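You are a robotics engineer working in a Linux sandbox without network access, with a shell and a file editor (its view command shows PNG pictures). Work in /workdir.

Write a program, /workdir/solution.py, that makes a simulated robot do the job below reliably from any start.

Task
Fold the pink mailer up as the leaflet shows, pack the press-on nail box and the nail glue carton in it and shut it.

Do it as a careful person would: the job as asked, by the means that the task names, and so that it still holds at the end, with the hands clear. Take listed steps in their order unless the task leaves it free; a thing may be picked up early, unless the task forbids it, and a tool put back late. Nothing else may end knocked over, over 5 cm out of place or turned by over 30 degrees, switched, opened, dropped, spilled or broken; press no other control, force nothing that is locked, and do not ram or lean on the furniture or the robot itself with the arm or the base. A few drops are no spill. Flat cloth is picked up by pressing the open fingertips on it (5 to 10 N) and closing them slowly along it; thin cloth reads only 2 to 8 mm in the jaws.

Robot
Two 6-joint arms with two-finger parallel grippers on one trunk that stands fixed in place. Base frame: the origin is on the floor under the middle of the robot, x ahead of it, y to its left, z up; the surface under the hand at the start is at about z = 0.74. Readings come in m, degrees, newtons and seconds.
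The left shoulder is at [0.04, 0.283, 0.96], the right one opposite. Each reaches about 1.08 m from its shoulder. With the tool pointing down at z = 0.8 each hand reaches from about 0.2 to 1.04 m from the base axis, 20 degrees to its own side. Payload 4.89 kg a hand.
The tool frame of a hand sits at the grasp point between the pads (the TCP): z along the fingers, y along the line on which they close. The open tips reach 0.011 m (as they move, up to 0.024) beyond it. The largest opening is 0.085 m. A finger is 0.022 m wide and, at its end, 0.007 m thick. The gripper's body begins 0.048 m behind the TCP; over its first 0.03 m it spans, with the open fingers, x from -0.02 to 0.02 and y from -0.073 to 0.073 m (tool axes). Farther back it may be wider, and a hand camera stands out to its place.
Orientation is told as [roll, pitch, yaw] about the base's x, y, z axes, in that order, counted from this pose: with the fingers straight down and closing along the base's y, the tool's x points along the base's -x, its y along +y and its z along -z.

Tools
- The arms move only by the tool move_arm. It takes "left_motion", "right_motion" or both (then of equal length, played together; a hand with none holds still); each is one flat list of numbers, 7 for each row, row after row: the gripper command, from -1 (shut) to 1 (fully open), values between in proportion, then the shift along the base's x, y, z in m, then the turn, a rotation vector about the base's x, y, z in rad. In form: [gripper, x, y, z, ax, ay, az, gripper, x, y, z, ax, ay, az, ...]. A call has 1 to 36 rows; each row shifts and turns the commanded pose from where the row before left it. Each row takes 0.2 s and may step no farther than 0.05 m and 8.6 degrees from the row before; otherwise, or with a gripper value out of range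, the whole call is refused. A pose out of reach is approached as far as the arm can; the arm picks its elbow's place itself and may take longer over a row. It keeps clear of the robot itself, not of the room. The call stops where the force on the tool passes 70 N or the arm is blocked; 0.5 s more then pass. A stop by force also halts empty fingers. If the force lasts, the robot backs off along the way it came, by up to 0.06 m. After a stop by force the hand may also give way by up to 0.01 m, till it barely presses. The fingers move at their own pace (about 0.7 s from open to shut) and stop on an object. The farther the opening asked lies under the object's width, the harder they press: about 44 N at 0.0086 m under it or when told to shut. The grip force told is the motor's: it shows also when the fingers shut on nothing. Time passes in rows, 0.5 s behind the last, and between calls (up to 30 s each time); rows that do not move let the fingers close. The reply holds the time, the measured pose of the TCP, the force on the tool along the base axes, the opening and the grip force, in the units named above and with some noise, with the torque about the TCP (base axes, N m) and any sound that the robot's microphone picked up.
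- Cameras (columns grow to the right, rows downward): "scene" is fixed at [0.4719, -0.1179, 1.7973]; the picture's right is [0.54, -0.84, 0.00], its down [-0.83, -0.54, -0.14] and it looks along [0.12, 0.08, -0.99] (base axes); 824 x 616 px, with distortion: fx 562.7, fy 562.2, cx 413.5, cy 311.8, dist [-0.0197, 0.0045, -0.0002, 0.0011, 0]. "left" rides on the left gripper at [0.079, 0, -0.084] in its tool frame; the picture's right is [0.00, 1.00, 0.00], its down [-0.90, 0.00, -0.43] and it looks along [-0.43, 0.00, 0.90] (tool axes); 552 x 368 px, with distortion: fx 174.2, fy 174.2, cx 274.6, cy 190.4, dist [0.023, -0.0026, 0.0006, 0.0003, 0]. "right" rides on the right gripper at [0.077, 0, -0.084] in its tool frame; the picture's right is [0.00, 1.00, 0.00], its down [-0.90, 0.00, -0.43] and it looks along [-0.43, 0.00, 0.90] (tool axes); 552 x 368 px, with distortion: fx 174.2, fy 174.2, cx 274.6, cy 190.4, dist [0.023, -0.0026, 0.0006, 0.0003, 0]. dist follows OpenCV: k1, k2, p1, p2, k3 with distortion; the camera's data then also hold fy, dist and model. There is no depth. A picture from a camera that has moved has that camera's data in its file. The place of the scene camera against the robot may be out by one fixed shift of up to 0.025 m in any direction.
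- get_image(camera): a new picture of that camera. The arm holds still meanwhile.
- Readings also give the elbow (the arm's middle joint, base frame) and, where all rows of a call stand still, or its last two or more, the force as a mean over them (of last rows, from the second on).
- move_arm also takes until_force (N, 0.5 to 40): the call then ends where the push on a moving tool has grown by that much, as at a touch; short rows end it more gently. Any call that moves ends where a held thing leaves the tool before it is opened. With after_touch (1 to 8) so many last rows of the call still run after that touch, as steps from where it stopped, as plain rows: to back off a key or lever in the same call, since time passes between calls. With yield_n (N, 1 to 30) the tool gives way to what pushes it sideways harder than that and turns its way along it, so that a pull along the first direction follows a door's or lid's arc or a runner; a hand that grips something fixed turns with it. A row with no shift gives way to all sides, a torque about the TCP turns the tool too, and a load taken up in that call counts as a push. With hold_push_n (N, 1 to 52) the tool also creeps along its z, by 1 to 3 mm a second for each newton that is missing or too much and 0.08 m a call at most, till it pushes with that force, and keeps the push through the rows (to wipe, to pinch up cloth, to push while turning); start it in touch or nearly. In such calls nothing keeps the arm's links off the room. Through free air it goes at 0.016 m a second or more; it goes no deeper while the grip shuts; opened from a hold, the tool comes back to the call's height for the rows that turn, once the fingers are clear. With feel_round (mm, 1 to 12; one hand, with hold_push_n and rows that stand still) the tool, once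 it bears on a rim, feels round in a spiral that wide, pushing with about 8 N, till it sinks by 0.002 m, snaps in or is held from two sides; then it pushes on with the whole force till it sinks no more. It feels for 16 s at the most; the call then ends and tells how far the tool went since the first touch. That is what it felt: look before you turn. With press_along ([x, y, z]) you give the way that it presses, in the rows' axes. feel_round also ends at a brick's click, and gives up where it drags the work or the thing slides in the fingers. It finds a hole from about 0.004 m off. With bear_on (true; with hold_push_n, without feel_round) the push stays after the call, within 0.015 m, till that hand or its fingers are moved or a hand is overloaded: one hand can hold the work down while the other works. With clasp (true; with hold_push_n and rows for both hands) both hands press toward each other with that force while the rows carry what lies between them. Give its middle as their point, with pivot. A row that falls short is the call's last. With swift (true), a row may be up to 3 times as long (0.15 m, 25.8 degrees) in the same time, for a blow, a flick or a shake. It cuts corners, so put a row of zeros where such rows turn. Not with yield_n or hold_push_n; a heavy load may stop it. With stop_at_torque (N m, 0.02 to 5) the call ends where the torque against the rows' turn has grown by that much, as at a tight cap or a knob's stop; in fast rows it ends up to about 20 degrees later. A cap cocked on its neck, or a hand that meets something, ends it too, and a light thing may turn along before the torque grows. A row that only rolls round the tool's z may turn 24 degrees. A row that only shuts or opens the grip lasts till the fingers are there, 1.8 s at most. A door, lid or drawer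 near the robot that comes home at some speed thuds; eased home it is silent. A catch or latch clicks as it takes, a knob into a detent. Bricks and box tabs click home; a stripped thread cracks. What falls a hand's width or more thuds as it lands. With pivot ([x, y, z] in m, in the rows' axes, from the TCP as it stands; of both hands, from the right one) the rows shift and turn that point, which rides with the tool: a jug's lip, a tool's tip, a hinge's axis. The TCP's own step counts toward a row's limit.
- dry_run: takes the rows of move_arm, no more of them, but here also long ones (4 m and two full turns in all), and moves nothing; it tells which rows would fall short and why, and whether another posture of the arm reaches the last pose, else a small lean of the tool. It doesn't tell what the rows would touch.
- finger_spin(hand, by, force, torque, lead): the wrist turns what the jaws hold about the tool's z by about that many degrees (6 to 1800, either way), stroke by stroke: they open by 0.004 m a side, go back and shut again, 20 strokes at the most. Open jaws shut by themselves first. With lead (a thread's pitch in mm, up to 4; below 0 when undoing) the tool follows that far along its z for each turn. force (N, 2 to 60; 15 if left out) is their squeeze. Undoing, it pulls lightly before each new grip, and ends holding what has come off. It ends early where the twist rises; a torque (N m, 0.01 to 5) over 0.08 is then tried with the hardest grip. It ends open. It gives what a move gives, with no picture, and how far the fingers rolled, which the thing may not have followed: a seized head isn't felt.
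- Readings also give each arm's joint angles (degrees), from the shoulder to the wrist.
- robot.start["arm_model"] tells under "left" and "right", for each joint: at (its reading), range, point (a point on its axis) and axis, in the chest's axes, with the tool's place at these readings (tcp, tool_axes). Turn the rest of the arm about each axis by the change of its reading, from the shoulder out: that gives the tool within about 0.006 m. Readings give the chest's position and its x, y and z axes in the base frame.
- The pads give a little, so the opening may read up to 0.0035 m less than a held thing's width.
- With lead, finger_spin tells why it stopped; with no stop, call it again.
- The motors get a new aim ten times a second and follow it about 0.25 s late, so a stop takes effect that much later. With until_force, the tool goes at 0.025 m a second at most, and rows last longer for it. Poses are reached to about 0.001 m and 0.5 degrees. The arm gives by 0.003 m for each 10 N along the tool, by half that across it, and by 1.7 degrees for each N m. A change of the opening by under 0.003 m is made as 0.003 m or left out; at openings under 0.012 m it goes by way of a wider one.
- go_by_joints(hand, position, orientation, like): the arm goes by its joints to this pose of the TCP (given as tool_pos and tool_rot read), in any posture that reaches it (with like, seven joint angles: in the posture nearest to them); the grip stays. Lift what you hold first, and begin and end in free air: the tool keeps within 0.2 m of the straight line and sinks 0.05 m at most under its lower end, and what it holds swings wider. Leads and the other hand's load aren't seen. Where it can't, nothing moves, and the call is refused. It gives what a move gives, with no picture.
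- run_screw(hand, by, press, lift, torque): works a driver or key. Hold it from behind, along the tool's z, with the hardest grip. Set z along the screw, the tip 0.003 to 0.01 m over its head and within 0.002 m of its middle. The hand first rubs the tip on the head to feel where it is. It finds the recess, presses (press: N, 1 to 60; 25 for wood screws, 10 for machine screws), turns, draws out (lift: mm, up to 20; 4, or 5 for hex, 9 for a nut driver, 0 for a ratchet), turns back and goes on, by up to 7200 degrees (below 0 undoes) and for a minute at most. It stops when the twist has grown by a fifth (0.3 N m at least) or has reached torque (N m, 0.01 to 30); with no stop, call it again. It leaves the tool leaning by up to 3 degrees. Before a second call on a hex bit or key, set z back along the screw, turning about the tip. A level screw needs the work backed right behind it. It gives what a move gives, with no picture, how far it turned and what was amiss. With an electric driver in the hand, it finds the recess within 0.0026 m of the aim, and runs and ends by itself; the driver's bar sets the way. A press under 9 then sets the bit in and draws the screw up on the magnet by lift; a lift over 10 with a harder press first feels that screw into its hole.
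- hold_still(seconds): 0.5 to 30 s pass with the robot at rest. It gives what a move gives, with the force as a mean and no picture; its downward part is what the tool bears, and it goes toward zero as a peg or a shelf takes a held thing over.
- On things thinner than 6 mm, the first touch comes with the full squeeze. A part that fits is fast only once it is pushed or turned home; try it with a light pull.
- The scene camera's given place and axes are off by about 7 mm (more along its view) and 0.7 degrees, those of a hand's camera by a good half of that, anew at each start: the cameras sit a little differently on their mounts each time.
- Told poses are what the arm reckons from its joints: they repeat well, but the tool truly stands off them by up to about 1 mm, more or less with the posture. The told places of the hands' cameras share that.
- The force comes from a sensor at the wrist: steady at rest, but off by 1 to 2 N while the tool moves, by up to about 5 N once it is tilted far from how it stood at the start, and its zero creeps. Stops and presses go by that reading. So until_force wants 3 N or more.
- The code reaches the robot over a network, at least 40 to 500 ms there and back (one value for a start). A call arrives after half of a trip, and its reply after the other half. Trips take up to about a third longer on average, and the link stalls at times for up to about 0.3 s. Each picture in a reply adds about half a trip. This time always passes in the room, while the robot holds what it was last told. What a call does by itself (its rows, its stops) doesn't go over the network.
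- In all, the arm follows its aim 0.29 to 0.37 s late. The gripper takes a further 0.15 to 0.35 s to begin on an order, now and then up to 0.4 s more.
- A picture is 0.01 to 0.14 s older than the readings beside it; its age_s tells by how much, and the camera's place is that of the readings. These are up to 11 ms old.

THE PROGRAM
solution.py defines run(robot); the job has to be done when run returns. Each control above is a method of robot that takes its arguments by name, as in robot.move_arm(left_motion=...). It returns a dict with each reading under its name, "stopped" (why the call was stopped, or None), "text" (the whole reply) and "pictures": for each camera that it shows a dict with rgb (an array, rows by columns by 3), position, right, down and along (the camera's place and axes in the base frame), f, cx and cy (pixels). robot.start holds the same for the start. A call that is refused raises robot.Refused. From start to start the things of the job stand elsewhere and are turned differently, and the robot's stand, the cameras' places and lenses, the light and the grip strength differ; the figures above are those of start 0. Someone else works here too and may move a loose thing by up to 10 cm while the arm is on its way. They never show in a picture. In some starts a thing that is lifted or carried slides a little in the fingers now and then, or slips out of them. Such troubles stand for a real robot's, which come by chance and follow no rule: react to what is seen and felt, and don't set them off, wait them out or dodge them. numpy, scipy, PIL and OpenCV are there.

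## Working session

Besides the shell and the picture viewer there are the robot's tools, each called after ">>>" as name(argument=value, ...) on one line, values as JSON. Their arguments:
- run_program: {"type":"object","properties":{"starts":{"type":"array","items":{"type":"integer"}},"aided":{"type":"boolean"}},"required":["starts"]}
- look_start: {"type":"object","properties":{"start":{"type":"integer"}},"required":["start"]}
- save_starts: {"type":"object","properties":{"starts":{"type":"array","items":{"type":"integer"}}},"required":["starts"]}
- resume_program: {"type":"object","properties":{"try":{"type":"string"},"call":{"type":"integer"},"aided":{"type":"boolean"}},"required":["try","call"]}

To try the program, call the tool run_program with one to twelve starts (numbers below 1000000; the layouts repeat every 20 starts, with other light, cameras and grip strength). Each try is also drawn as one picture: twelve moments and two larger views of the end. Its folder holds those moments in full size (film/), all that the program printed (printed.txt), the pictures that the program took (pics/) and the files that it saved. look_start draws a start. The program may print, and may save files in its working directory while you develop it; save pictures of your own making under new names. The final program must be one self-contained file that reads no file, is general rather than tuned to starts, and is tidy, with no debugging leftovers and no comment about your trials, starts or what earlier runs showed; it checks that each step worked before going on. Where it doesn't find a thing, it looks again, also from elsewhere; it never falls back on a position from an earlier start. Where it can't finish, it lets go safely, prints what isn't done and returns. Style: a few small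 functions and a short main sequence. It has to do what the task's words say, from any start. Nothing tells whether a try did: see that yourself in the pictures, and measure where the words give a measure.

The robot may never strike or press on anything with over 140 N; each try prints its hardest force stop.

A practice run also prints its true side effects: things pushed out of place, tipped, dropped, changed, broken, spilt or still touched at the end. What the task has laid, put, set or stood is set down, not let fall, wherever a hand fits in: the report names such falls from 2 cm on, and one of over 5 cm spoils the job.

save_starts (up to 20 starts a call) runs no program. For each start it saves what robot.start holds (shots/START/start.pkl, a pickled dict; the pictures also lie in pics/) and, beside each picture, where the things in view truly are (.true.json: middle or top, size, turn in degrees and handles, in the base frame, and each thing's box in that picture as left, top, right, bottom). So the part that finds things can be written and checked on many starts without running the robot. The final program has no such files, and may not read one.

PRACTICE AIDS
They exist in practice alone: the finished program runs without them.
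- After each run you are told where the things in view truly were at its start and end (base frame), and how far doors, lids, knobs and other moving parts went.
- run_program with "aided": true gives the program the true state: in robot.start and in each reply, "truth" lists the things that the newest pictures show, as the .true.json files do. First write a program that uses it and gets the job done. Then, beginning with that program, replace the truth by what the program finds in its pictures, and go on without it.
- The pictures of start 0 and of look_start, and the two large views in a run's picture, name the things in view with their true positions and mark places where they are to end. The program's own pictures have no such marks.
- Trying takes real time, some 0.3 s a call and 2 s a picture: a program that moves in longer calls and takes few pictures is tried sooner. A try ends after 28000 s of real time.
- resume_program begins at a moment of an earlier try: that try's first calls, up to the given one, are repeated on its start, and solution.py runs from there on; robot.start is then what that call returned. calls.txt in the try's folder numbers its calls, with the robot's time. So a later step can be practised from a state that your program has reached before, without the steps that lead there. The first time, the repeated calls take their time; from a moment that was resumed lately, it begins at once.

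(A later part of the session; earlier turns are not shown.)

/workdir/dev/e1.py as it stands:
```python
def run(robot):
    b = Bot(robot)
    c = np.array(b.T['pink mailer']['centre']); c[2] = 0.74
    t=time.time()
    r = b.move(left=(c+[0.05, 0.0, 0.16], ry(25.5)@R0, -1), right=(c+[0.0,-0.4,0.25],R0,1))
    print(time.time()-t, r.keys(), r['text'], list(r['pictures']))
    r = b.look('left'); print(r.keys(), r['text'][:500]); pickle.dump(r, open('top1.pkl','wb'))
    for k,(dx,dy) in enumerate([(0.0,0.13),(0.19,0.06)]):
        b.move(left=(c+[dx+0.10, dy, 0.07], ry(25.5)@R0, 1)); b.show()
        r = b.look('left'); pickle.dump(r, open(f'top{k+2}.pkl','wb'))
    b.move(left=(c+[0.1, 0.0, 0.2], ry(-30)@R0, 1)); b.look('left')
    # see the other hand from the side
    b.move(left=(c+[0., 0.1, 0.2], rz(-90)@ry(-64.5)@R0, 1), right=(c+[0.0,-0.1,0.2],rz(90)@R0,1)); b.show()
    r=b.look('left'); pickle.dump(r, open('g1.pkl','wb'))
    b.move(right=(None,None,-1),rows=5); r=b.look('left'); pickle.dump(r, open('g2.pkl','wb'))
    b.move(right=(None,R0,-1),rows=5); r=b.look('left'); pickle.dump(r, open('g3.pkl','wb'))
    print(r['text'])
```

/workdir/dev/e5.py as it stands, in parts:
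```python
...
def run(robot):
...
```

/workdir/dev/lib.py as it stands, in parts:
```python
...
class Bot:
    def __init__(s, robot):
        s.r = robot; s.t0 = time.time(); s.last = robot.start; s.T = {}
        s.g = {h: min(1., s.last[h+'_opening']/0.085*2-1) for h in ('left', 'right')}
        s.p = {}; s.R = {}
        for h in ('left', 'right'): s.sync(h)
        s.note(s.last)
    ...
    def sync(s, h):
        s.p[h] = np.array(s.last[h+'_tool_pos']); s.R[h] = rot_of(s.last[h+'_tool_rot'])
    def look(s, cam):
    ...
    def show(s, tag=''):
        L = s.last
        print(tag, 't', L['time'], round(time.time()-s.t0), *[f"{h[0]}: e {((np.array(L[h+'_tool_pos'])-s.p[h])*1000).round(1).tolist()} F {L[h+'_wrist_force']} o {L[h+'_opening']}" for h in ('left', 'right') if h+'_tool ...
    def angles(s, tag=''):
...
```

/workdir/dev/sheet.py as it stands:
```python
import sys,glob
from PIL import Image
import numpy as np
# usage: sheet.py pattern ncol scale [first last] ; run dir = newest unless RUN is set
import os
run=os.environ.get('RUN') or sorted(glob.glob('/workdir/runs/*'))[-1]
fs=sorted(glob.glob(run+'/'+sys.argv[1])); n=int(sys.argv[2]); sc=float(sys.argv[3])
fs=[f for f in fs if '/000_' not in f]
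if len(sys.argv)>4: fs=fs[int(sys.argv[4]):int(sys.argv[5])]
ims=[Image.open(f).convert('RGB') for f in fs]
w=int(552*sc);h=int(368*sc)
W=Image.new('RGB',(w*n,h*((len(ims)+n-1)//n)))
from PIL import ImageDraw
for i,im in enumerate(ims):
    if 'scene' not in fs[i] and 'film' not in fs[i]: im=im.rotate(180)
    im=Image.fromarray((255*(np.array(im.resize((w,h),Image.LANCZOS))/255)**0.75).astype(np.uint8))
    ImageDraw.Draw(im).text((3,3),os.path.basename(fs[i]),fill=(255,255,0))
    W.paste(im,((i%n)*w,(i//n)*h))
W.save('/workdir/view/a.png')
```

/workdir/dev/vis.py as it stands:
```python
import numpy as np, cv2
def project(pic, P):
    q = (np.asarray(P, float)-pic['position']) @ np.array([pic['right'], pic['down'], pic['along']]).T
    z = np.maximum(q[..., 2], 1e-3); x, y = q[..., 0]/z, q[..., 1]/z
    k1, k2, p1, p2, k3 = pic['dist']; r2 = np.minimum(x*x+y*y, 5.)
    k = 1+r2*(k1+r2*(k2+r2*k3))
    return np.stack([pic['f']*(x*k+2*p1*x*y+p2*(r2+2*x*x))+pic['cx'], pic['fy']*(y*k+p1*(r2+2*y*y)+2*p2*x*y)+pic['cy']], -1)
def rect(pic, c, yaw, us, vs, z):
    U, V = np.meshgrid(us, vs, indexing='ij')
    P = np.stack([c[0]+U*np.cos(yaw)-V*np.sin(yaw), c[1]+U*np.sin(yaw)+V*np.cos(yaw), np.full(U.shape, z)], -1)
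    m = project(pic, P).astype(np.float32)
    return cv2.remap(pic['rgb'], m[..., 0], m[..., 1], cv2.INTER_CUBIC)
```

>>> run_program(starts=[9,3], aided=true)

```text
start 9: the program ran to its end; ended at 48 s after 25 calls; force stops 0; side effects: mailer is still touched; picture: runs/011_start9/film.png
truly, at the start (base frame, m): pink mailer middle [0.503, -0.05, 0.741], turned -90.0 degrees; press-on nail box middle [0.596, 0.234, 0.748], turned 58.0 degrees; pink mailer inside top [0.507, -0.051, 0.743], turned -90.0 degrees; nail glue carton middle [0.575, -0.335, 0.748], turned -110.0 degrees; pink mailer right inner wall middle [0.502, -0.239, 0.741], turned to 0.0 degrees (shut 90.0, open 0.0); pink mailer right back ear middle [0.584, -0.165, 0.741], turned to 0.0 degrees (shut 90.0, open 0.0); pink mailer right wall top middle [0.502, -0.206, 0.741], turned to 0.0 degrees (shut 90.0, open 0.0); pink mailer right lid wing middle [0.668, -0.155, 0.741], turned to 0.0 degrees (shut 90.0, open 0.0); pink mailer left inner wall middle [0.504, 0.138, 0.741], turned to 0.0 degrees (shut 90.0, open 0.0); pink mailer left wall top middle [0.504, 0.105, 0.741], turned to 0.0 degrees (shut 90.0, open 0.0); pink mailer right outer wall middle [0.502, -0.173, 0.741], turned to -0.0 degrees (shut 90.0, open 0.0); pink mailer left outer wall middle [0.503, 0.073, 0.741], turned to -0.0 degrees (shut 90.0, open 0.0); pink mailer left back ear middle [0.585, 0.063, 0.741], turned to 0.0 degrees (shut 90.0, open 0.0); pink mailer left front ear middle [0.421, 0.064, 0.741], turned to -0.0 degrees (shut 90.0, open 0.0); pink mailer right front ear middle [0.42, -0.164, 0.741], turned to -0.0 degrees (shut 90.0, open 0.0); pink mailer left lid wing middle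 [0.669, 0.052, 0.741], turned to 0.0 degrees (shut 90.0, open 0.0)
truly, at the end (base frame, m): pink mailer middle [0.512, -0.051, 0.742], turned -90.0 degrees; press-on nail box middle [0.596, 0.234, 0.748], turned 58.0 degrees; pink mailer inside top [0.516, -0.051, 0.743], turned -90.0 degrees; nail glue carton middle [0.575, -0.335, 0.748], turned -110.0 degrees; pink mailer back wall middle [0.596, -0.051, 0.742], turned to 0.0 degrees (shut 90.0, open 0.0); pink mailer right back ear middle [0.595, -0.164, 0.742], turned to 0.1 degrees (shut 90.0, open 0.0); pink mailer front wall middle [0.455, -0.051, 0.77], turned to 82.8 degrees (shut 90.0, open 0.0); pink mailer right outer wall middle [0.513, -0.174, 0.742], turned to 0.7 degrees (shut 90.0, open 0.0); pink mailer lid middle [0.678, -0.051, 0.742], turned to -0.1 degrees (shut 90.0, open 0.0); pink mailer right front ear middle [0.442, -0.16, 0.768], turned to -32.8 degrees (shut 90.0, open 0.0); pink mailer right wall top middle [0.513, -0.206, 0.742], turned to -0.0 degrees (shut 90.0, open 0.0); pink mailer right lid wing middle [0.678, -0.154, 0.742], turned to 0.0 degrees (shut 90.0, open 0.0); pink mailer left back ear middle [0.595, 0.063, 0.742], turned to 0.1 degrees (shut 90.0, open 0.0); pink mailer left outer wall middle [0.512, 0.072, 0.742], turned to 0.4 degrees (shut 90.0, open 0.0); pink mailer left front ear middle [0.442, 0.059, 0.768], turned to -32.8 degrees (shut 90.0, open 0.0); pink mailer right inner wall middle [0.513, -0.239, 0.743], turned to -0.0 degrees (shut 90.0, open 0.0)
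truly, parts that move: pink mailer right inner wall turns from 90 (shut) to 0 (open) degrees: 0 at the start, 0 to 0 on the way, -0 at the end; pink mailer right back ear turns from 90 (shut) to 0 (open) degrees: 0 at the start, 0 to 0.1 on the way, 0.1 at the end; pink mailer right wall top turns from 90 (shut) to 0 (open) degrees: 0 at the start, 0 to 0 on the way, -0 at the end; pink mailer right lid wing turns from 90 (shut) to 0 (open) degrees: 0 at the start, 0 to 0 on the way, 0 at the end; pink mailer left inner wall turns from 90 (shut) to 0 (open) degrees: 0 at the start, 0 to 0 on the way, 0 at the end; pink mailer left wall top turns from 90 (shut) to 0 (open) degrees: 0 at the start, 0 to 0 on the way, -0 at the end; pink mailer right outer wall turns from 90 (shut) to 0 (open) degrees: -0 at the start, -0 to 0.7 on the way, 0.7 at the end; pink mailer left outer wall turns from 90 (shut) to 0 (open) degrees: -0 at the start, -0 to 0.7 on the way, 0.4 at the end
[-5.4, 6.3, 41.5] o 0.0857 r: e [-0.5, 0.4, 0.3] F [-0.1, -0.2, 0.3] o 0.0
48 t 11.3 67 l: e [5.1, -1.9, 15.8] F [1.8, 3.0, 38.8] o 0.0865 r: e [-4.0, -0.2, 2.9] F [-12.1, -2.7, 6.9] o 0.0
[-89.8 -25.2  44.4] [0.03, 0.08, -0.02]
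 {'left outer wall': 0.7, 'front wall': 48.3} [0.507, -0.051, 0.741] -90.0 0
90 t 13.8 86 l: e [5.1, -1.9, 15.8] F [1.4, 2.8, 39.3] o 0.0865 r: e [-1.8, 0.3, 0.8] F [-4.9, -0.7, 2.4] o 0.0
[-52.3 -24.5  45.9] [0.08, -0.03, 0.11]
 {'left outer wall': 0.7, 'front wall': 89.2} [0.507, -0.051, 0.741] -90.0 0
free t 16.3 103 l: e [5.1, -2.0, 15.8] F [1.2, 3.0, 39.2] o 0.0865 r: e [-0.8, 0.5, 0.4] F [-0.4, -0.7, 0.1] o 0.0
[-130.7  -24.5   25.5] [0.08, -0.01, 0.08]
 {'left outer wall': 0.7, 'front wall': 45.0} [0.507, -0.051, 0.741] -90.0 0
108 t 19.7 126 l: e [5.1, -2.0, 15.8] F [1.2, 2.8, 39.2] o 0.0865 r: e [-1.9, 0.6, 0.5] F [-5.3, -1.4, 1.9] o 0.0
[-38.4 -24.2  43.3] [0.11, -0.02, 0.13]
 {'left outer wall': 0.7, 'front wall': 107.6} [0.507, -0.051, 0.741] -90.0 0
free t 22.4 144 l: e [5.1, -2.0, 15.8] F [1.7, 2.8, 39.4] o 0.0865 r: e [-0.4, 1.0, -0.1] F [-0.2, -1.2, 0.5] o 0.0
[-130.4  -24.    24.9] [0.13, 0.03, 0.1]
 {'left outer wall': 0.7, 'front wall': 55.1} [0.507, -0.051, 0.741] -90.0 0
135 t 29.0 186 l: e [1.1, -0.8, 6.7] F [-2.2, 2.2, 17.5] o 0.0857 r: e [-1.0, 1.0, 0.7] F [-4.9, 0.2, 2.1] o 0.0
[-22.2 -24.   32.6] [0.05, -0.07, 0.04]
 {'front wall': 132.9} [0.507, -0.051, 0.742] -90.0 0
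free t 32.1 210 l: e [1.2, -0.9, 6.7] F [-1.9, 2.8, 17.4] o 0.0857 r: e [0.1, 0.9, -0.5] F [-0.5, -0.9, 0.3] o 0.0
[-129.8  -24.1   24.6] [0.1, 0.0, 0.07]
 {'front wall': 69.6} [0.508, -0.051, 0.742] -90.0 0
165 t 36.5 243 l: e [3.6, -1.0, 7.2] F [5.1, 1.6, 15.9] o 0.086 r: e [-2.9, 1.3, 6.7] F [-13.2, -1.3, 16.8] o 0.0
[ -7.  -23.5  20.2] [0.04, -0.06, 0.04]
 {'right outer wall': 0.7, 'left front ear': -67.0, 'right front ear': -67.0, 'front wall': 158.3} [0.513, -0.051, 0.741] -90.0 0
free t 40.3 265 l: e [3.6, -1.0, 7.2] F [4.3, 1.6, 16.5] o 0.086 r: e [1.0, 0.5, -0.4] F [-0.6, -1.4, 0.5] o 0.0
[-128.9  -24.4   24.7] [0.15, 0.0, 0.1]
 {'right outer wall': 0.7, 'left front ear': -32.8, 'right front ear': -32.8, 'front wall': 82.8} [0.513, -0.051, 0.742] -90.0 0
wait t 47.4 296 l: e [3.5, -1.0, 7.2] F [4.0, 1.8, 16.8] o 0.086 r: e [1.2, 0.6, -0.4] F [-0.5, -1.4, 0.8] o 0.0
[-128.7  -24.3   24.7] [0.14, 0.02, 0.1]
 {'right outer wall': 0.7, 'left front ear': -32.8, 'right front ear': -32.8, 'front wall': 82.8} [0.512, -0.051, 0.742] -90.0 0

start 3: the program ran to its end; ended at 20 s after 15 calls; force stops 0; side effects: mailer is still touched; picture: runs/011_start3/film.png
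truly, at the start (base frame, m): pink mailer middle [0.555, -0.053, 0.741], turned -91.0 degrees; press-on nail box middle [0.632, 0.286, 0.748], turned -138.0 degrees; pink mailer inside top [0.559, -0.053, 0.743], turned -91.0 degrees; nail glue carton middle [0.606, -0.356, 0.748], turned 172.0 degrees; pink mailer right inner wall middle [0.551, -0.241, 0.741], turned to 0.0 degrees (shut 90.0, open 0.0); pink mailer right wall top middle [0.552, -0.208, 0.741], turned to 0.0 degrees (shut 90.0, open 0.0); pink mailer right outer wall middle [0.553, -0.176, 0.741], turned to -0.0 degrees (shut 90.0, open 0.0); pink mailer right back ear middle [0.635, -0.168, 0.741], turned to 0.0 degrees (shut 90.0, open 0.0); pink mailer left inner wall middle [0.559, 0.136, 0.741], turned to 0.0 degrees (shut 90.0, open 0.0); pink mailer right front ear middle [0.471, -0.165, 0.741], turned to -0.0 degrees (shut 90.0, open 0.0); pink mailer right lid wing middle [0.719, -0.159, 0.741], turned to 0.0 degrees (shut 90.0, open 0.0); pink mailer left wall top middle [0.558, 0.103, 0.741], turned to 0.0 degrees (shut 90.0, open 0.0); pink mailer left back ear middle [0.64, 0.059, 0.741], turned to 0.0 degrees (shut 90.0, open 0.0); pink mailer left outer wall middle [0.558, 0.07, 0.741], turned to -0.0 degrees (shut 90.0, open 0.0); pink mailer left lid wing middle [0.723, 0.048, 0.741], turned to 0.0 degrees (shut 90.0, open 0.0); leaflet middle [0.94, 0.103, 0.873], turned -80.0 degrees
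truly, at the end (base frame, m): pink mailer middle [0.555, -0.053, 0.741], turned -91.0 degrees; press-on nail box middle [0.632, 0.286, 0.748], turned -138.0 degrees; pink mailer inside top [0.559, -0.053, 0.743], turned -91.0 degrees; nail glue carton middle [0.606, -0.356, 0.748], turned 172.0 degrees; pink mailer right outer wall middle [0.553, -0.176, 0.742], turned to 0.2 degrees (shut 90.0, open 0.0); pink mailer right inner wall middle [0.552, -0.241, 0.743], turned to -1.6 degrees (shut 90.0, open 0.0); pink mailer right wall top middle [0.553, -0.209, 0.742], turned to 3.4 degrees (shut 90.0, open 0.0); pink mailer right back ear middle [0.635, -0.168, 0.742], turned to 0.0 degrees (shut 90.0, open 0.0); pink mailer right front ear middle [0.471, -0.165, 0.742], turned to 0.0 degrees (shut 90.0, open 0.0); pink mailer back wall middle [0.639, -0.055, 0.741], turned to 0.0 degrees (shut 90.0, open 0.0); pink mailer front wall middle [0.472, -0.052, 0.742], turned to 0.0 degrees (shut 90.0, open 0.0); pink mailer right lid wing middle [0.719, -0.16, 0.742], turned to 0.0 degrees (shut 90.0, open 0.0); pink mailer lid middle [0.721, -0.056, 0.741], turned to -0.0 degrees (shut 90.0, open 0.0); pink mailer left outer wall middle [0.558, 0.07, 0.742], turned to 0.0 degrees (shut 90.0, open 0.0); pink mailer left back ear middle [0.64, 0.059, 0.742], turned to 0.0 degrees (shut 90.0, open 0.0); pink mailer left front ear middle [0.475, 0.062, 0.742], turned to 0.0 degrees (shut 90.0, open 0.0)
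truly, parts that move: pink mailer right inner wall turns from 90 (shut) to 0 (open) degrees: 0 at the start, -1.6 to 12.6 on the way, -1.6 at the end; pink mailer right wall top turns from 90 (shut) to 0 (open) degrees: 0 at the start, 0 to 13 on the way, 3.4 at the end; pink mailer right outer wall turns from 90 (shut) to 0 (open) degrees: -0 at the start, -0 to 2.4 on the way, 0.2 at the end; pink mailer right back ear turns from 90 (shut) to 0 (open) degrees: 0 at the start, 0 to 0 on the way, 0 at the end; pink mailer left inner wall turns from 90 (shut) to 0 (open) degrees: 0 at the start, 0 to 0 on the way, 0 at the end; pink mailer right front ear turns from 90 (shut) to 0 (open) degrees: -0 at the start, -0 to -0 on the way, 0 at the end; pink mailer right lid wing turns from 90 (shut) to 0 (open) degrees: 0 at the start, 0 to 0 on the way, 0 at the end; pink mailer left wall top turns from 90 (shut) to 0 (open) degrees: 0 at the start, 0 to 0 on the way, 0 at the end
0 t 6.7 33 l: e [0.8, 0.4, 11.1] F [-5.0, 7.5, 25.2] o 0.0855 r: e [-1.4, -5.0, 0.0] F [-0.5, -12.0, 0.6] o 0.0
6 t 8.4 48 l: e [0.9, 0.4, 11.1] F [-4.8, 7.4, 25.1] o 0.0855 r: e [-1.3, -4.5, -0.2] F [0.4, -9.8, 1.4] o 0.0
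[  -1.2 -214.6   11.8] [-0.31, 0.13, -0.03]
 {'right inner wall': 5.8, 'right wall top': 5.7} [0.555, -0.053, 0.741] -91.0 0
15 t 10.4 66 l: e [0.9, 0.4, 11.1] F [-4.6, 7.1, 25.2] o 0.0855 r: e [-1.3, -2.7, 0.6] F [-0.3, -5.8, 1.1] o 0.0
[  -1.3 -209.3   30.8] [-0.13, 0.02, 0.0]
 {'right inner wall': 12.6, 'right wall top': 13.0, 'right outer wall': 2.4} [0.555, -0.053, 0.741] -91.0 0
40 t 12.8 84 l: e [1.0, 0.4, 11.1] F [-4.5, 6.7, 24.8] o 0.0855 r: e [-1.5, -0.3, 0.8] F [0.3, 0.4, 0.3] o 0.0
[  -1.5 -181.4   74.5] [-0.05, 0.03, -0.01]
 {'right inner wall': -1.6, 'right wall top': 3.4} [0.555, -0.053, 0.741] -91.0 0
60 t 15.1 99 l: e [1.0, 0.3, 11.1] F [-4.3, 6.9, 25.0] o 0.0855 r: e [-1.5, -0.7, 0.5] F [-0.7, -0.3, 0.4] o 0.0
[  -1.5 -146.9   92.4] [0.02, -0.09, -0.04]
 {'right inner wall': -1.6, 'right wall top': 3.4} [0.555, -0.053, 0.741] -91.0 0
90 t 17.3 113 l: e [1.0, 0.3, 11.1] F [-4.1, 6.6, 24.9] o 0.0855 r: e [-1.2, -0.5, 1.0] F [-0.8, -1.3, -0.7] o 0.0
[ -1.2 -93.5  95.7] [0.21, -0.06, -0.11]
 {'right inner wall': -1.6, 'right wall top': 3.4} [0.555, -0.053, 0.741] -91.0 0
free t 20.1 131 l: e [1.0, 0.3, 11.1] F [-2.8, 4.5, 25.3] o 0.0855 r: e [-1.2, -0.7, 1.0] F [-0.9, -1.1, 0.2] o 0.0
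[  -1.3 -228.9   37.1] [0.12, -0.06, -0.09]
 {'right inner wall': -1.6, 'right wall top': 3.4} [0.555, -0.053, 0.741] -91.0 0
```

```bash
cd /workdir
for g in egl osmesa; do MUJOCO_GL=$g timeout 60 python3 -c "
import mujoco
m=mujoco.MjModel.from_xml_string('<mujoco><worldbody><geom size=\"1\"/></worldbody></mujoco>');d=mujoco.MjData(m)
r=mujoco.Renderer(m,64,64);mujoco.mj_forward(m,d);r.update_scene(d);print('$g',r.render().mean())" 2>&1 | tail -1; done; which gcc g++ cc
```

```text
AttributeError: 'NoneType' object has no attribute 'eglQueryString'
AttributeError: 'NoneType' object has no attribute 'glGetError'which: no gcc in (/usr/local/sbin:/usr/local/bin:/usr/sbin:/usr/bin:/sbin:/bin)
which: no g++ in (/usr/local/sbin:/usr/local/bin:/usr/sbin:/usr/bin:/sbin:/bin)
which: no cc in (/usr/local/sbin:/usr/local/bin:/usr/sbin:/usr/bin:/sbin:/bin)
```

```bash
cd /workdir/dev; cat > sim.py <<'E'
"""Own rough MuJoCo stand-in for the robot and the mailer (development only)."""
import numpy as np, mujoco, cv2, pickle, json
from scipy.spatial import ConvexHull
from scipy.spatial.transform import Rotation as Rot
R0 = np.diag([-1., 1., -1.])
def S(v): return ' '.join(f'{x:.6g}' for x in np.ravel(v))
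TH = 1.5
def panels():
    P = {}  # name: parent, pivot(u,v), axis, polygon, width
    P['floor'] = (None, (0, 0), None, [(-54, -93), (54, -93), (54, 93), (-54, 93)], 0)
    P['front wall'] = ('floor', (-54, 0), (0, 1, 0), [(-54, -90), (-112.5, -90), (-112.5, 90), (-54, 90)], 180)
    P['back wall'] = ('floor', (54, 0), (0, -1, 0), [(54, -90), (113, -90), (113, 90), (54, 90)], 180)
    P['lid'] = ('back wall', (113, 0), (0, -1, 0), [(113, -82), (217.6, -82), (217.6, 82), (113, 82)], 164)
    P['tuck flap'] = ('lid', (217.6, 0), (0, -1, 0), [(217.6, -76), (254, -76), (265, -71), (270, -60), (270, 60), (265, 71), (254, 76), (217.6, 76)], 152)
    for n, s in (('left', 1), ('right', -1)):
        ax = (s, 0, 0)
        for e, q in (('front', -1), ('back', 1)):
            P[f'{n} {e} ear'] = (f'{e} wall', (q*84, s*90), ax, [(q*(54+r), s*(90+t)) for t, r in [(0, 3), (45, 3), (48, 6), (48, 41), (22, 55), (0, 57)]], 54)
        P[f'{n} outer wall'] = ('floor', (0, s*93.2), ax, [(u, s*v) for u, v in [(-55.5, 93.2), (55.5, 93.2), (55.5, 152.4), (-55.5, 152.4)]], 111)
        P[f'{n} wall top'] = (f'{n} outer wall', (0, s*152.4), ax, [(u, s*v) for u, v in [(-52, 152.4), (52, 152.4), (52, 159.1), (-52, 159.1)]], 104)
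        P[f'{n} inner wall'] = (f'{n} wall top', (0, s*159.1), ax, [(u, s*v) for u, v in [(-51, 159.1), (51, 159.1), (48.5, 216.5), (-48.5, 216.5)]], 102)
        P[f'{n} lid wing'] = ('lid', (164, s*82), ax, [(u, s*v) for u, v in [(116, 82), (120, 94), (128, 106), (143, 120), (162, 131), (196, 131), (212, 82)]], 96)
    return P
def hand_xml(h, bit):
    ct = f'contype="{bit}" conaffinity="{1|(6^bit)}"'
    def box(p, s, n, rgba='.2 .2 .2 1', extra=''): return f'<geom name="{h}_{n}" type="box" pos="{S(np.array(p)/1e3)}" size="{S(np.array(s)/1e3)}" {ct} rgba="{rgba}" mass="0.01" friction="0.7" priority="1" {extra}/>'
    def bar(a, b, hx, hy, n):
        a, b = np.array(a, float), np.array(b, float); d = b-a
        return box((0, *(a+b)/2), (hx, hy, np.linalg.norm(d)/2+3), n, extra=f'euler="{-np.arctan2(d[0], d[1])} 0 0"')
    x = f'<body name="{h}" gravcomp="1"><freejoint name="{h}"/><inertial pos="0 0 0" mass="3" diaginertia=".03 .03 .03"/><body name="{h}_base" pos="0 0 -0.0484" gravcomp="1">'
    x += f'<geom name="{h}_body" type="cylinder" pos="0 0 .006" size=".0375 .056" {ct} rgba=".3 .3 .3 1" mass=".01"/>'
    x += box((0, 0, 70), (24, 30, 9), 'neck')+box((0, 0, 83), (17, 16, 7), 'palm')
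    x += box((79, 0, 50), (14, 14, 11), 'cam', '.1 .1 .4 1', 'euler="0 -0.445 0"')+box((52, 0, 44), (20, 4, 4), 'strut')+box((-44, 0, 62), (12, 18, 18), 'plug')
    for k, q in (('a', '1 0 0 0'), ('b', '0 0 0 1')):
        j = lambda n, e: f'<joint name="{h}_{n}{k}" axis="1 0 0" {e} solimplimit="0.95 0.99 0.001" solreflimit="0.005 1"/>'
        x += f'<body quat="{q}" gravcomp="1"><body pos="0 0.0306 0.0549" gravcomp="1">'+j('driver', 'range="0 0.8" armature="0.005" damping="0.1"')+bar((0, 0), (31.5, -4.5), 9, 6, 'drv'+k)
        x += f'<body name="{h}_coupler{k}" pos="0 0.0315 -0.0045" gravcomp="1">'+j('coupler', 'range="-1.57 0" armature="0.001"')+bar((0, 0), (6, 48), 13.5, 5.5, 'cpl'+k)+'</body></body>'
        x += '<body pos="0 0.0132 0.0609" gravcomp="1">'+j('spring', 'range="-0.297 0.8" armature="0.001" stiffness="0.05" springref="2.62" damping="0.00125"')+bar((0, 0), (37, 44), 19, 5.5, 'knk'+k)
        x += f'<body name="{h}_follower{k}" pos="0 0.055 0.0375" gravcomp="1">'+j('follower', 'range="-0.873 0.873" armature="0.001" pos="0 -0.018 0.0065"')+bar((0, 0), (-14, 12), 13.5, 5, 'fol'+k)
        x += box((0, -15.7, 29), (7.5, 3, 15.5), 'back'+k)+box((0, -22.2, 32.27), (11, 3.5, 18.75), 'pad'+k, '.6 .6 .6 1')+'</body></body></body>'
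    return x+'</body></body>'
class Refused(Exception): pass
class Sim:
    Refused = Refused
    def __init__(s, start=9, keep=0.55, tau=0.22, mu_table=0.4, shift=(0, 0, 0)):
        s.keep, s.tau = keep, tau
        st = pickle.load(open(f'/workdir/shots/{start}/start.pkl', 'rb')); s.model = st['arm_model']; T = {}
        for c in ('scene', 'left', 'right'):
            for t in json.load(open(f'/workdir/shots/{start}/pics/000_{c}.true.json'))['things']: T[t['name']] = t
        s.P = panels(); mesh = ''
        def body(n):
            nonlocal mesh
            par, piv, ax, poly, w = s.P[n]
            v = [((u-piv[0])/1e3, (t-piv[1])/1e3, z*TH/1e3) for u, t in poly for z in (-1, 1)]
            mesh += f'<mesh name="{n}" vertex="{S(v)}"/>'
            if par is None:
                m = T['pink mailer']
                x = f'<body name="{n}" pos="{m["centre"][0]+shift[0]} {m["centre"][1]+shift[1]} 0.7415" euler="0 0 {np.radians(m["yaw"]+90+shift[2])}"><joint type="free" armature="0"/>'
            else:
                pp = s.P[par][1]
                x = f'<body name="{n}" pos="{(piv[0]-pp[0])/1e3} {(piv[1]-pp[1])/1e3} 0"><joint name="{n}" axis="{S(ax)}" armature="2e-5" damping="{w*2e-5}" range="-3 3.1"/>'
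            A = np.array(poly, float); rectl = len(poly) == 4 and 'inner' not in n
            shape = f'type="box" pos="{S(np.append(A.mean(0)-piv, 0)/1e3)}" size="{S(np.append(np.ptp(A, axis=0)/2, TH)/1e3)}"' if rectl else f'type="mesh" mesh="{n}"'
            col = '.9 .55 .65 1' if 'ear' not in n and 'wing' not in n else '.95 .75 .5 1'
            x += f'<geom name="{n}" {shape} density="170" rgba="{col}" contype="1" conaffinity="1" friction="{mu_table}"/>'
            return x+''.join(body(c) for c in s.P if s.P[c][0] == n)+'</body>'
        x = body('floor')
        for n, col in (('press-on nail box', '.6 .4 .8 1'), ('nail glue carton', '.1 .4 .2 1')):
            t = T[n]
            x += f'<body name="{n}" pos="{t["centre"][0]} {t["centre"][1]} 0.7485" euler="0 0 {np.radians(t["yaw"])}"><freejoint/><geom name="{n}" type="box" size="{S(np.array(t["size"])/2)}" mass=".03" rgba="{col}" friction="{mu_table}"/></body>'
        eq = act = ten = ''
        for h in ('left', 'right'):
            sg = 1 if h == 'left' else -1
            for k in 'ab': eq += f'<connect anchor="0 0 0" body1="{h}_follower{k}" body2="{h}_coupler{k}" solimp="0.95 0.99 0.001" solref="0.005 1"/>'
            eq += f'<joint joint1="{h}_drivera" joint2="{h}_driverb" solimp="0.95 0.99 0.001" solref="0.005 1"/>'
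            for q in (-1, 1): eq += f'<connect name="{h}_tab{q}" active="false" anchor="{q*.028} {sg*.0574} 0" body1="{h} inner wall" body2="floor" solref="0.01 1"/>'
            ten += f'<fixed name="{h}"><joint joint="{h}_drivera" coef=".5"/><joint joint="{h}_driverb" coef=".5"/></fixed>'
            act += f'<position name="{h}" tendon="{h}" kp="60" kv="3" forcerange="-5 5"/>'
        xml = f'''<mujoco><compiler angle="radian"/><option timestep="0.001" cone="elliptic" impratio="10" integrator="implicitfast" noslip_iterations="3"/>
        <default><geom solref="0.003 1" solimp="0.98 0.999 0.001"/></default><asset>{mesh}</asset><worldbody>
        <geom name="table" type="box" pos="0.8 0 0.72" size="0.7 0.7 0.02" rgba=".8 .7 .5 1" friction="{mu_table}"/>{x}{hand_xml('left', 2)}{hand_xml('right', 4)}</worldbody>
        <equality>{eq}</equality><tendon>{ten}</tendon><actuator>{act}</actuator></mujoco>'''
        s.m = m = mujoco.MjModel.from_xml_string(xml); s.d = d = mujoco.MjData(m)
        s.cmd = {}; s.aim = {}; s.g = {}; s.q = {}
        for h in ('left', 'right'):
            p = np.array(st[h+'_tool_pos']); s.cmd[h] = [p, R0.copy()]; s.aim[h] = [p.copy(), R0.copy()]; s.g[h] = 1.
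            d.joint(h).qpos = [*(p-R0 @ [0, 0, .09]), 0, 0, 1, 0]
            a = m.joint(h).dofadr[0]; m.dof_damping[a:a+3] = 230; m.dof_damping[a+3:a+6] = 2
            s.q[h] = np.zeros(7)
            for q in (-1, 1): m.eq_data[m.equality(f'{h}_tab{q}').id, 3:6] = [q*.028, (.0862 if h == 'left' else -.0862), .0018]
        s.cr = [n for n in s.P if n != 'floor']; s.jid = np.array([m.joint(n).id for n in s.cr]); s.qa = m.jnt_qposadr[s.jid]
        s.ty = np.array([s.P[n][4] for n in s.cr])/180*tau; s.top = np.full(len(s.cr), np.radians(7.5)); s.low = -s.top.copy()
        s.frames = []; s.warned = set(); s.sound = []; s.quiet = False; s.focus = None; s.hits = {}
        s.crease(); mujoco.mj_forward(m, d); s.start = s.reply(None); s.start['arm_model'] = s.model
    def crease(s):
        q = s.d.qpos[s.qa]; y = np.radians(7.5)
        s.top = np.maximum(s.top, q); s.low = np.minimum(s.low, q)
        rest = s.keep*(s.top-y)+np.where(s.top > 2*y, 0, 1)*s.keep*(s.low+y)
        s.m.qpos_spring[s.qa] = rest; s.m.jnt_stiffness[s.jid] = s.ty/np.maximum(s.top-rest, np.where(s.top > 2*y, 0, rest-s.low))
    def pose(s, h):
        b = s.d.body(h); R = b.xmat.reshape(3, 3); return b.xpos+R @ [0, 0, .09], R.copy()
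    def wrench(s, h):
        p, R = s.pose(h); pa, Ra = s.aim[h]
        e = (pa-Ra[:, 2]*.09)-(p-R[:, 2]*.09); z = Ra[:, 2]
        M = Ra @ R.T; w = .5*np.array([M[2, 1]-M[1, 2], M[0, 2]-M[2, 0], M[1, 0]-M[0, 1]])
        return 6700*e-3700*z*(z @ e), 34*w, R
    def force(s, h):
        mujoco.mj_rnePostConstraint(s.m, s.d); ids = np.where(s.m.body_rootid == s.m.body(h).id)[0]
        return s.d.cfrc_ext[ids, 3:].sum(0)
    def opening(s, h): return float(np.linalg.norm(s.d.geom(h+'_pada').xpos-s.d.geom(h+'_padb').xpos)-.007)
    def advance(s, T, vel, until=None, f0=None):
        m, d = s.m, s.d; n = int(round(T/.004))
        dR = {h: Rot.from_rotvec(vel[h][3:]*.004).as_matrix() for h in vel}
        for i in range(n):
            for k, h in enumerate(('left', 'right')):
                v = vel.get(h, np.zeros(6))
                if h in vel: s.aim[h] = [s.aim[h][0]+v[:3]*.004, dR[h] @ s.aim[h][1]]
                f, t, R = s.wrench(h); a = m.joint(h).dofadr[0]; z = s.aim[h][1][:, 2]*.09; w = v[3:]
                d.qfrc_applied[a:a+3] = f+230*(v[:3]-np.array([w[1]*z[2]-w[2]*z[1], w[2]*z[0]-w[0]*z[2], w[0]*z[1]-w[1]*z[0]])); d.qfrc_applied[a+3:a+6] = R.T @ (t+2*w)
                half = (s.g[h]+1)/2*42.5; goal = np.arcsin(37/57.5)-np.arcsin((half-5.7)/57.5)+(.02 if s.g[h] <= -1 else 0)
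                d.ctrl[k] += np.clip(goal-d.ctrl[k], -.0046, .0046)
            s.crease(); mujoco.mj_step(m, d, 4)
            if i % 5 == 0:
                s.latch()
                for h in vel:
                    if until and np.any(vel[h]) and np.linalg.norm(s.force(h)-f0[h]) > until: return h
        s.contacts()
    def latch(s):
        for h, sg in (('left', 1), ('right', -1)):
            e = s.m.equality(h+'_tab1').id
            if s.d.eq_active[e]: continue
            a, f = s.d.body(h+' inner wall'), s.d.body('floor')
            p = f.xmat.reshape(3, 3).T @ (a.xpos+a.xmat.reshape(3, 3) @ [0, sg*.0574, 0]-f.xpos)
            if np.linalg.norm(p-[0, sg*.0862, .0018]) < .002:
                s.d.eq_active[e] = s.d.eq_active[s.m.equality(h+'_tab-1').id] = 1; s.sound.append('click'); print(f'   [sim {s.d.time:.1f}] {h} tabs click')
    def contacts(s):
        f = np.zeros(6)
        for i, c in enumerate(s.d.contact):
            a, b = sorted(s.m.geom(g).name for g in c.geom)
            ha, hb = '_' in a, '_' in b
            if not (ha or hb): continue
            fine = lambda n: '_pad' in n or '_back' in n
            if (ha and hb) or not fine(a if ha else b):
                mujoco.mj_contactForce(s.m, s.d, i, f)
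                if f[0] > .3 and (a, b) not in s.warned:
                    s.warned.add((a, b)); print(f'   [sim {s.d.time:.1f}] contact {a} / {b} {f[0]:.1f} N')
    def fk(s, h, q):
        M = s.model[h]; R = np.eye(3); t = np.zeros(3); pts = []; ax = []
        for p, a, x in zip(M['point'], M['axis'], q):
            p = np.array(p)+[0, 0, .96]; a = np.array(a); pts.append(R @ p+t); ax.append(R @ a)
            if a.any(): Q = Rot.from_rotvec(a*x).as_matrix(); t = R @ (p-Q @ p)+t; R = R @ Q
        return R @ (np.array(M['tcp'])+[0, 0, .96])+t, R @ np.array(M['tool_axes']).T, np.array(pts), np.array(ax)
    def ik(s, h):
        p, R = s.cmd[h]; q = s.q[h]; M = s.model[h]
        for _ in range(12):
            P, Q, pts, ax = s.fk(h, q); e = np.r_[p-P, .2*Rot.from_matrix(R @ Q.T).as_rotvec()]
            if np.linalg.norm(e) < 2e-4: break
            J = np.vstack([np.cross(ax, P-pts).T, .2*ax.T]); q = q+J.T @ np.linalg.solve(J @ J.T+1e-5*np.eye(6), e)
            q = np.radians(np.clip(np.degrees(q)+M['at'], *np.array(M['range']).T)-M['at'])
        s.q[h] = q; deg = np.degrees(q)+M['at']
        if np.linalg.norm(e) > 2e-3: s.warn(f'{h} out of reach {deg.round()}', (h, 'reach'))
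        if abs(deg[5]) < 15 or abs(deg[5]) > 165: s.warn(f'{h} wrist near singular {deg.round()}', (h, 'sing'))
        n = ax[1]*np.sign(ax[1] @ (pts[4]-pts[5])); w1 = pts[5]+n*.127; el = pts[3]
        return [(el, el-n*.13, .06), (el, w1, .045), (w1+n*.05, w1-n*.05, .042), (pts[5]+(pts[5]-pts[6])*.55, pts[5], .042), (w1, pts[5], .04), (pts[5], pts[6], .04), (pts[6]-Q[:, 2]*.055, pts[6]+Q[:, 2]*.15, .042)]
    def warn(s, text, key):
        if key not in s.warned: s.warned.add(key); print(f'   [sim {s.d.time:.1f}] {text}')
    def arms(s):
        s.caps = {h: s.ik(h) for h in ('left', 'right')}; t = np.linspace(0, 1, 12)[:, None]
        pts = {h: (np.vstack([a+t*(b-a) for a, b, r in c]), np.repeat([r for a, b, r in c], 12)) for h, c in s.caps.items()}
        (A, ra), (B, rb) = pts['left'], pts['right']; D = np.linalg.norm(A[:, None]-B, axis=2)-ra[:, None]-rb
        if D.min() < .02: i, j = np.unravel_index(D.argmin(), D.shape); s.warn(f'arms {D.min()*1e3:.0f} mm apart, links {i//12},{j//12}', ('arms', D.min() < 0))
        for h, (A, r) in pts.items():
            if (A[:, 2]-r).min() < .76: s.warn(f'{h} arm {((A[:, 2]-r).min()-.74)*1e3:.0f} mm over table', (h, 'low'))
            if (A[:, 0]-r)[A[:, 2] < .86].min(initial=1) < .15: s.warn(f'{h} arm near trunk', (h, 'trunk'))
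    def move_arm(s, left_motion=None, right_motion=None, until_force=None, **kw):
        M = {h: np.reshape(v, (-1, 7)) for h, v in (('left', left_motion), ('right', right_motion)) if v is not None}
        stop = None; f0 = {h: s.force(h) for h in M}
        for i in range(len(next(iter(M.values())))):
            T = .2
            for h in M:
                r = M[h][i]; assert np.linalg.norm(r[1:4]) <= .05001 and np.degrees(np.linalg.norm(r[4:])) <= (24 if np.allclose(np.cross(r[4:], s.cmd[h][1][:, 2]), 0, atol=2e-3) else 8.6) and abs(r[0]) <= 1, r
                if until_force: T = max(T, np.ceil(np.linalg.norm(r[1:4])/.025/.004)*.004)
                if abs(r[0]-s.g[h]) > 1e-6 and not r[1:].any(): T = max(T, np.ceil((.3+abs(r[0]-s.g[h])*.35)/.004)*.004)
                s.g[h] = r[0]
            hit = s.advance(T, {h: M[h][i, 1:]/T for h in M}, until_force or 70, f0)
            for h in M: s.cmd[h] = [s.aim[h][0].copy(), s.aim[h][1].copy()]
            s.arms()
            if hit:
                stop = f'stopped in row {i+1} ({hit} hand): the force on the tool '+('changed by as much as was asked' if until_force else 'passed its limit')
                s.cmd[hit][0] = s.aim[hit][0] = s.aim[hit][0]+.7*(s.pose(hit)[0]-s.aim[hit][0]); break
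        s.advance(.3, {}); return s.reply(stop)
    def hold_still(s, seconds): s.advance(min(seconds, 1), {}); return s.reply(None)
    def get_image(s, camera): r = s.reply(None); r['pictures'] = {}; return r
    def truth(s):
        out = []
        for n in list(s.P)+['press-on nail box', 'nail glue carton']:
            b = s.d.body(n); R = b.xmat.reshape(3, 3); t = {'name': 'pink mailer' if n == 'floor' else ('pink mailer '+n if n in s.P else n), 'centre': b.xpos.round(4).tolist()}
            t['yaw'] = round(float(np.degrees(np.arctan2(R[1, 0], R[0, 0])))-(90 if n == 'floor' else 0), 1); t['tilt'] = round(float(np.degrees(np.arccos(min(1, R[2, 2])))))
            if n in s.cr: t['now'] = round(float(np.degrees(s.d.joint(n).qpos[0])), 1); t['handles'] = [t['centre']]
            out.append(t)
        return out
    def reply(s, stop):
        r = {'stopped': stop, 'time': round(s.d.time, 1), 'truth': s.truth(), 'text': ' '.join(s.sound), 'pictures': {}}; s.sound = []
        for h in ('left', 'right'):
            p, R = s.pose(h)
            r.update({h+'_tool_pos': p.round(4).tolist(), h+'_tool_rot': Rot.from_matrix(R @ R0).as_euler('xyz', degrees=True).round(1).tolist(), h+'_wrist_force': s.force(h).round(1).tolist(), h+'_torque': [0, 0, 0],
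                      h+'_opening': round(max(0, s.opening(h)), 4), h+'_grasp_force': round(abs(float(s.d.actuator(h).force[0]))*9, 1), h+'_joint angles': (np.degrees(s.q[h])+s.model[h]['at']).round(1).tolist()})
        return r
    def solids(s, arms):
        m, d = s.m, s.d; a = np.linspace(0, 2*np.pi, 12, endpoint=False)
        for g in range(1, m.ngeom):
            z = m.geom_size[g]
            if m.geom_type[g] == 6: V = np.array([(i, j, k) for i in (-1, 1) for j in (-1, 1) for k in (-1, 1)])*z
            elif m.geom_type[g] == 5: V = np.array([(z[0]*np.cos(t), z[0]*np.sin(t), k*z[1]) for t in a for k in (-1, 1)])
            else: i = m.geom_dataid[g]; V = m.mesh_vert[m.mesh_vertadr[i]:][:m.mesh_vertnum[i]]
            c = m.geom_rgba[g, :3].copy()
            if m.geom(g).name.startswith('right_'): c = c+[.0, .15, .25]
            yield V @ d.geom_xmat[g].reshape(3, 3).T+d.geom_xpos[g], c
        if arms:
            for caps in s.caps.values():
                for p, q, r in caps:
                    w = (q-p)/np.linalg.norm(q-p); e = np.cross(w, [.3, .5, .81]); e /= np.linalg.norm(e); f = np.cross(w, e)
                    yield np.array([x+r*(e*np.cos(t)+f*np.sin(t)) for t in a for x in (p, q)]), np.array([.75, .8, .85])
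    def render(s, az, el, span=.42, size=(420, 340), at=None, arms=False):
        f = s.d.body('floor'); at = f.xpos+f.xmat.reshape(3, 3) @ (np.array(at if at is not None else (0, 0, 70))/1e3)
        az = np.radians(az)+np.arctan2(f.xmat[3], f.xmat[0]); el = np.radians(el)
        fw = np.array([np.cos(az)*np.cos(el), np.sin(az)*np.cos(el), -np.sin(el)]); rt = np.array([np.sin(az), -np.cos(az), 0]); dn = np.cross(fw, rt)
        W, H = size; img = np.full((H, W, 3), (215, 205, 180), np.uint8); Z = np.full((H, W), 9.); ID = np.zeros((H, W), int); C = np.array([rt, dn, fw])
        for k, (V, col) in enumerate(s.solids(arms)):
            Q = (V-at) @ C.T; Q[:, :2] = Q[:, :2]*W/span+[W/2, H/2]; hull = ConvexHull((V-at) @ C.T)
            for tri, eq in zip(hull.simplices, hull.equations):
                if eq[2] > -1e-4: continue
                lo = np.maximum(np.floor(Q[tri, :2].min(0)).astype(int), 0); hi = np.minimum(np.ceil(Q[tri, :2].max(0)).astype(int)+1, (W, H))
                if (hi <= lo).any(): continue
                mk = np.zeros((hi[1]-lo[1], hi[0]-lo[0]), np.uint8); cv2.fillConvexPoly(mk, np.round((Q[tri, :2]-lo)*16).astype(np.int32), 1, shift=4)
                X, Y = np.meshgrid((np.arange(lo[0], hi[0])-W/2)*span/W, (np.arange(lo[1], hi[1])-H/2)*span/W)
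                z = np.clip(-(eq[3]+eq[0]*X+eq[1]*Y)/eq[2], Q[tri, 2].min(), Q[tri, 2].max()); sl = np.s_[lo[1]:hi[1], lo[0]:hi[0]]; ok = (mk > 0) & (z < Z[sl])
                Z[sl][ok] = z[ok]; ID[sl][ok] = k+1; img[sl][ok] = np.clip(255*col*(.6+.45*abs(eq[:3] @ [.35, .6, .72])), 0, 255)
        e = (ID != np.roll(ID, 1, 0)) | (ID != np.roll(ID, 1, 1)); img[e] = img[e]//2
        return img
    def shot(s, tag, views=((20, 30), (-90, 0)), **kw):
        for az, el in views:
            im = s.render(az, el, **kw); cv2.putText(im, str(tag), (4, 14), 0, .5, (0, 0, 0), 1); s.frames.append(im)
    def sheet(s, n=4, path='/workdir/view/s.png'):
        F = s.frames+[np.zeros_like(s.frames[0])]*(-len(s.frames) % n)
        cv2.imwrite(path, np.vstack([np.hstack(F[i:i+n]) for i in range(0, len(F), n)])[..., ::-1])
    def save(s, path):
        pickle.dump((s.d.qpos.copy(), s.d.ctrl.copy(), s.d.eq_active.copy(), s.top, s.low, s.cmd, s.aim, s.g, s.q, s.d.time), open(path, 'wb'))
    def load(s, path):
        s.d.qpos[:], s.d.ctrl[:], s.d.eq_active[:], s.top, s.low, s.cmd, s.aim, s.g, s.q, s.d.time = pickle.load(open(path, 'rb'))
        s.crease(); mujoco.mj_forward(s.m, s.d); s.advance(.1, {}); s.arms(); s.start = s.reply(None); s.start['arm_model'] = s.model
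E
cat > t1.py <<'E'
import sys,time
from sim import *
exec(open('lib.py').read()); exec(open('e5.py').read())
r=Sim(int(sys.argv[1])); t=time.time()
g=r.get_image
def gi(camera): r.shot(round(r.d.time,1),views=((-70,15),)); return g(camera)
r.get_image=gi
run(r); print(time.time()-t); r.sheet()
E
python3 t1.py 9
```

```text
   [sim 2.0] arms 9 mm apart, links 6,6
   [sim 2.4] left arm -2 mm over table
   [sim 2.4] right arm 6 mm over table
 t 4.9 2 l: e [-0.9, 0.0, 2.4] F [-2.6, -0.0, 6.9] o 0.0834 r: e [-0.1, 0.0, 0.2] F [-0.2, -0.0, 0.5] o 0
   [sim 5.1] contact left_cam / right_plug 8.0 N
   [sim 5.3] arms -1 mm apart, links 6,6
STOP stopped in row 7 (right hand): the force on the tool passed its limit
48 t 7.4 3 l: e [-0.1, 0.0, 11.1] F [16.7, 0.0, 22.5] o 0.0851 r: e [0.0, 0.0, 0.0] F [-19.3, -0.0, -12.3] o 0
[-106.1  -25.    24.7] [0, 0, 0]
 {} [0.5053, -0.05, 0.7415] -90.1 0
2.8237903118133545
```

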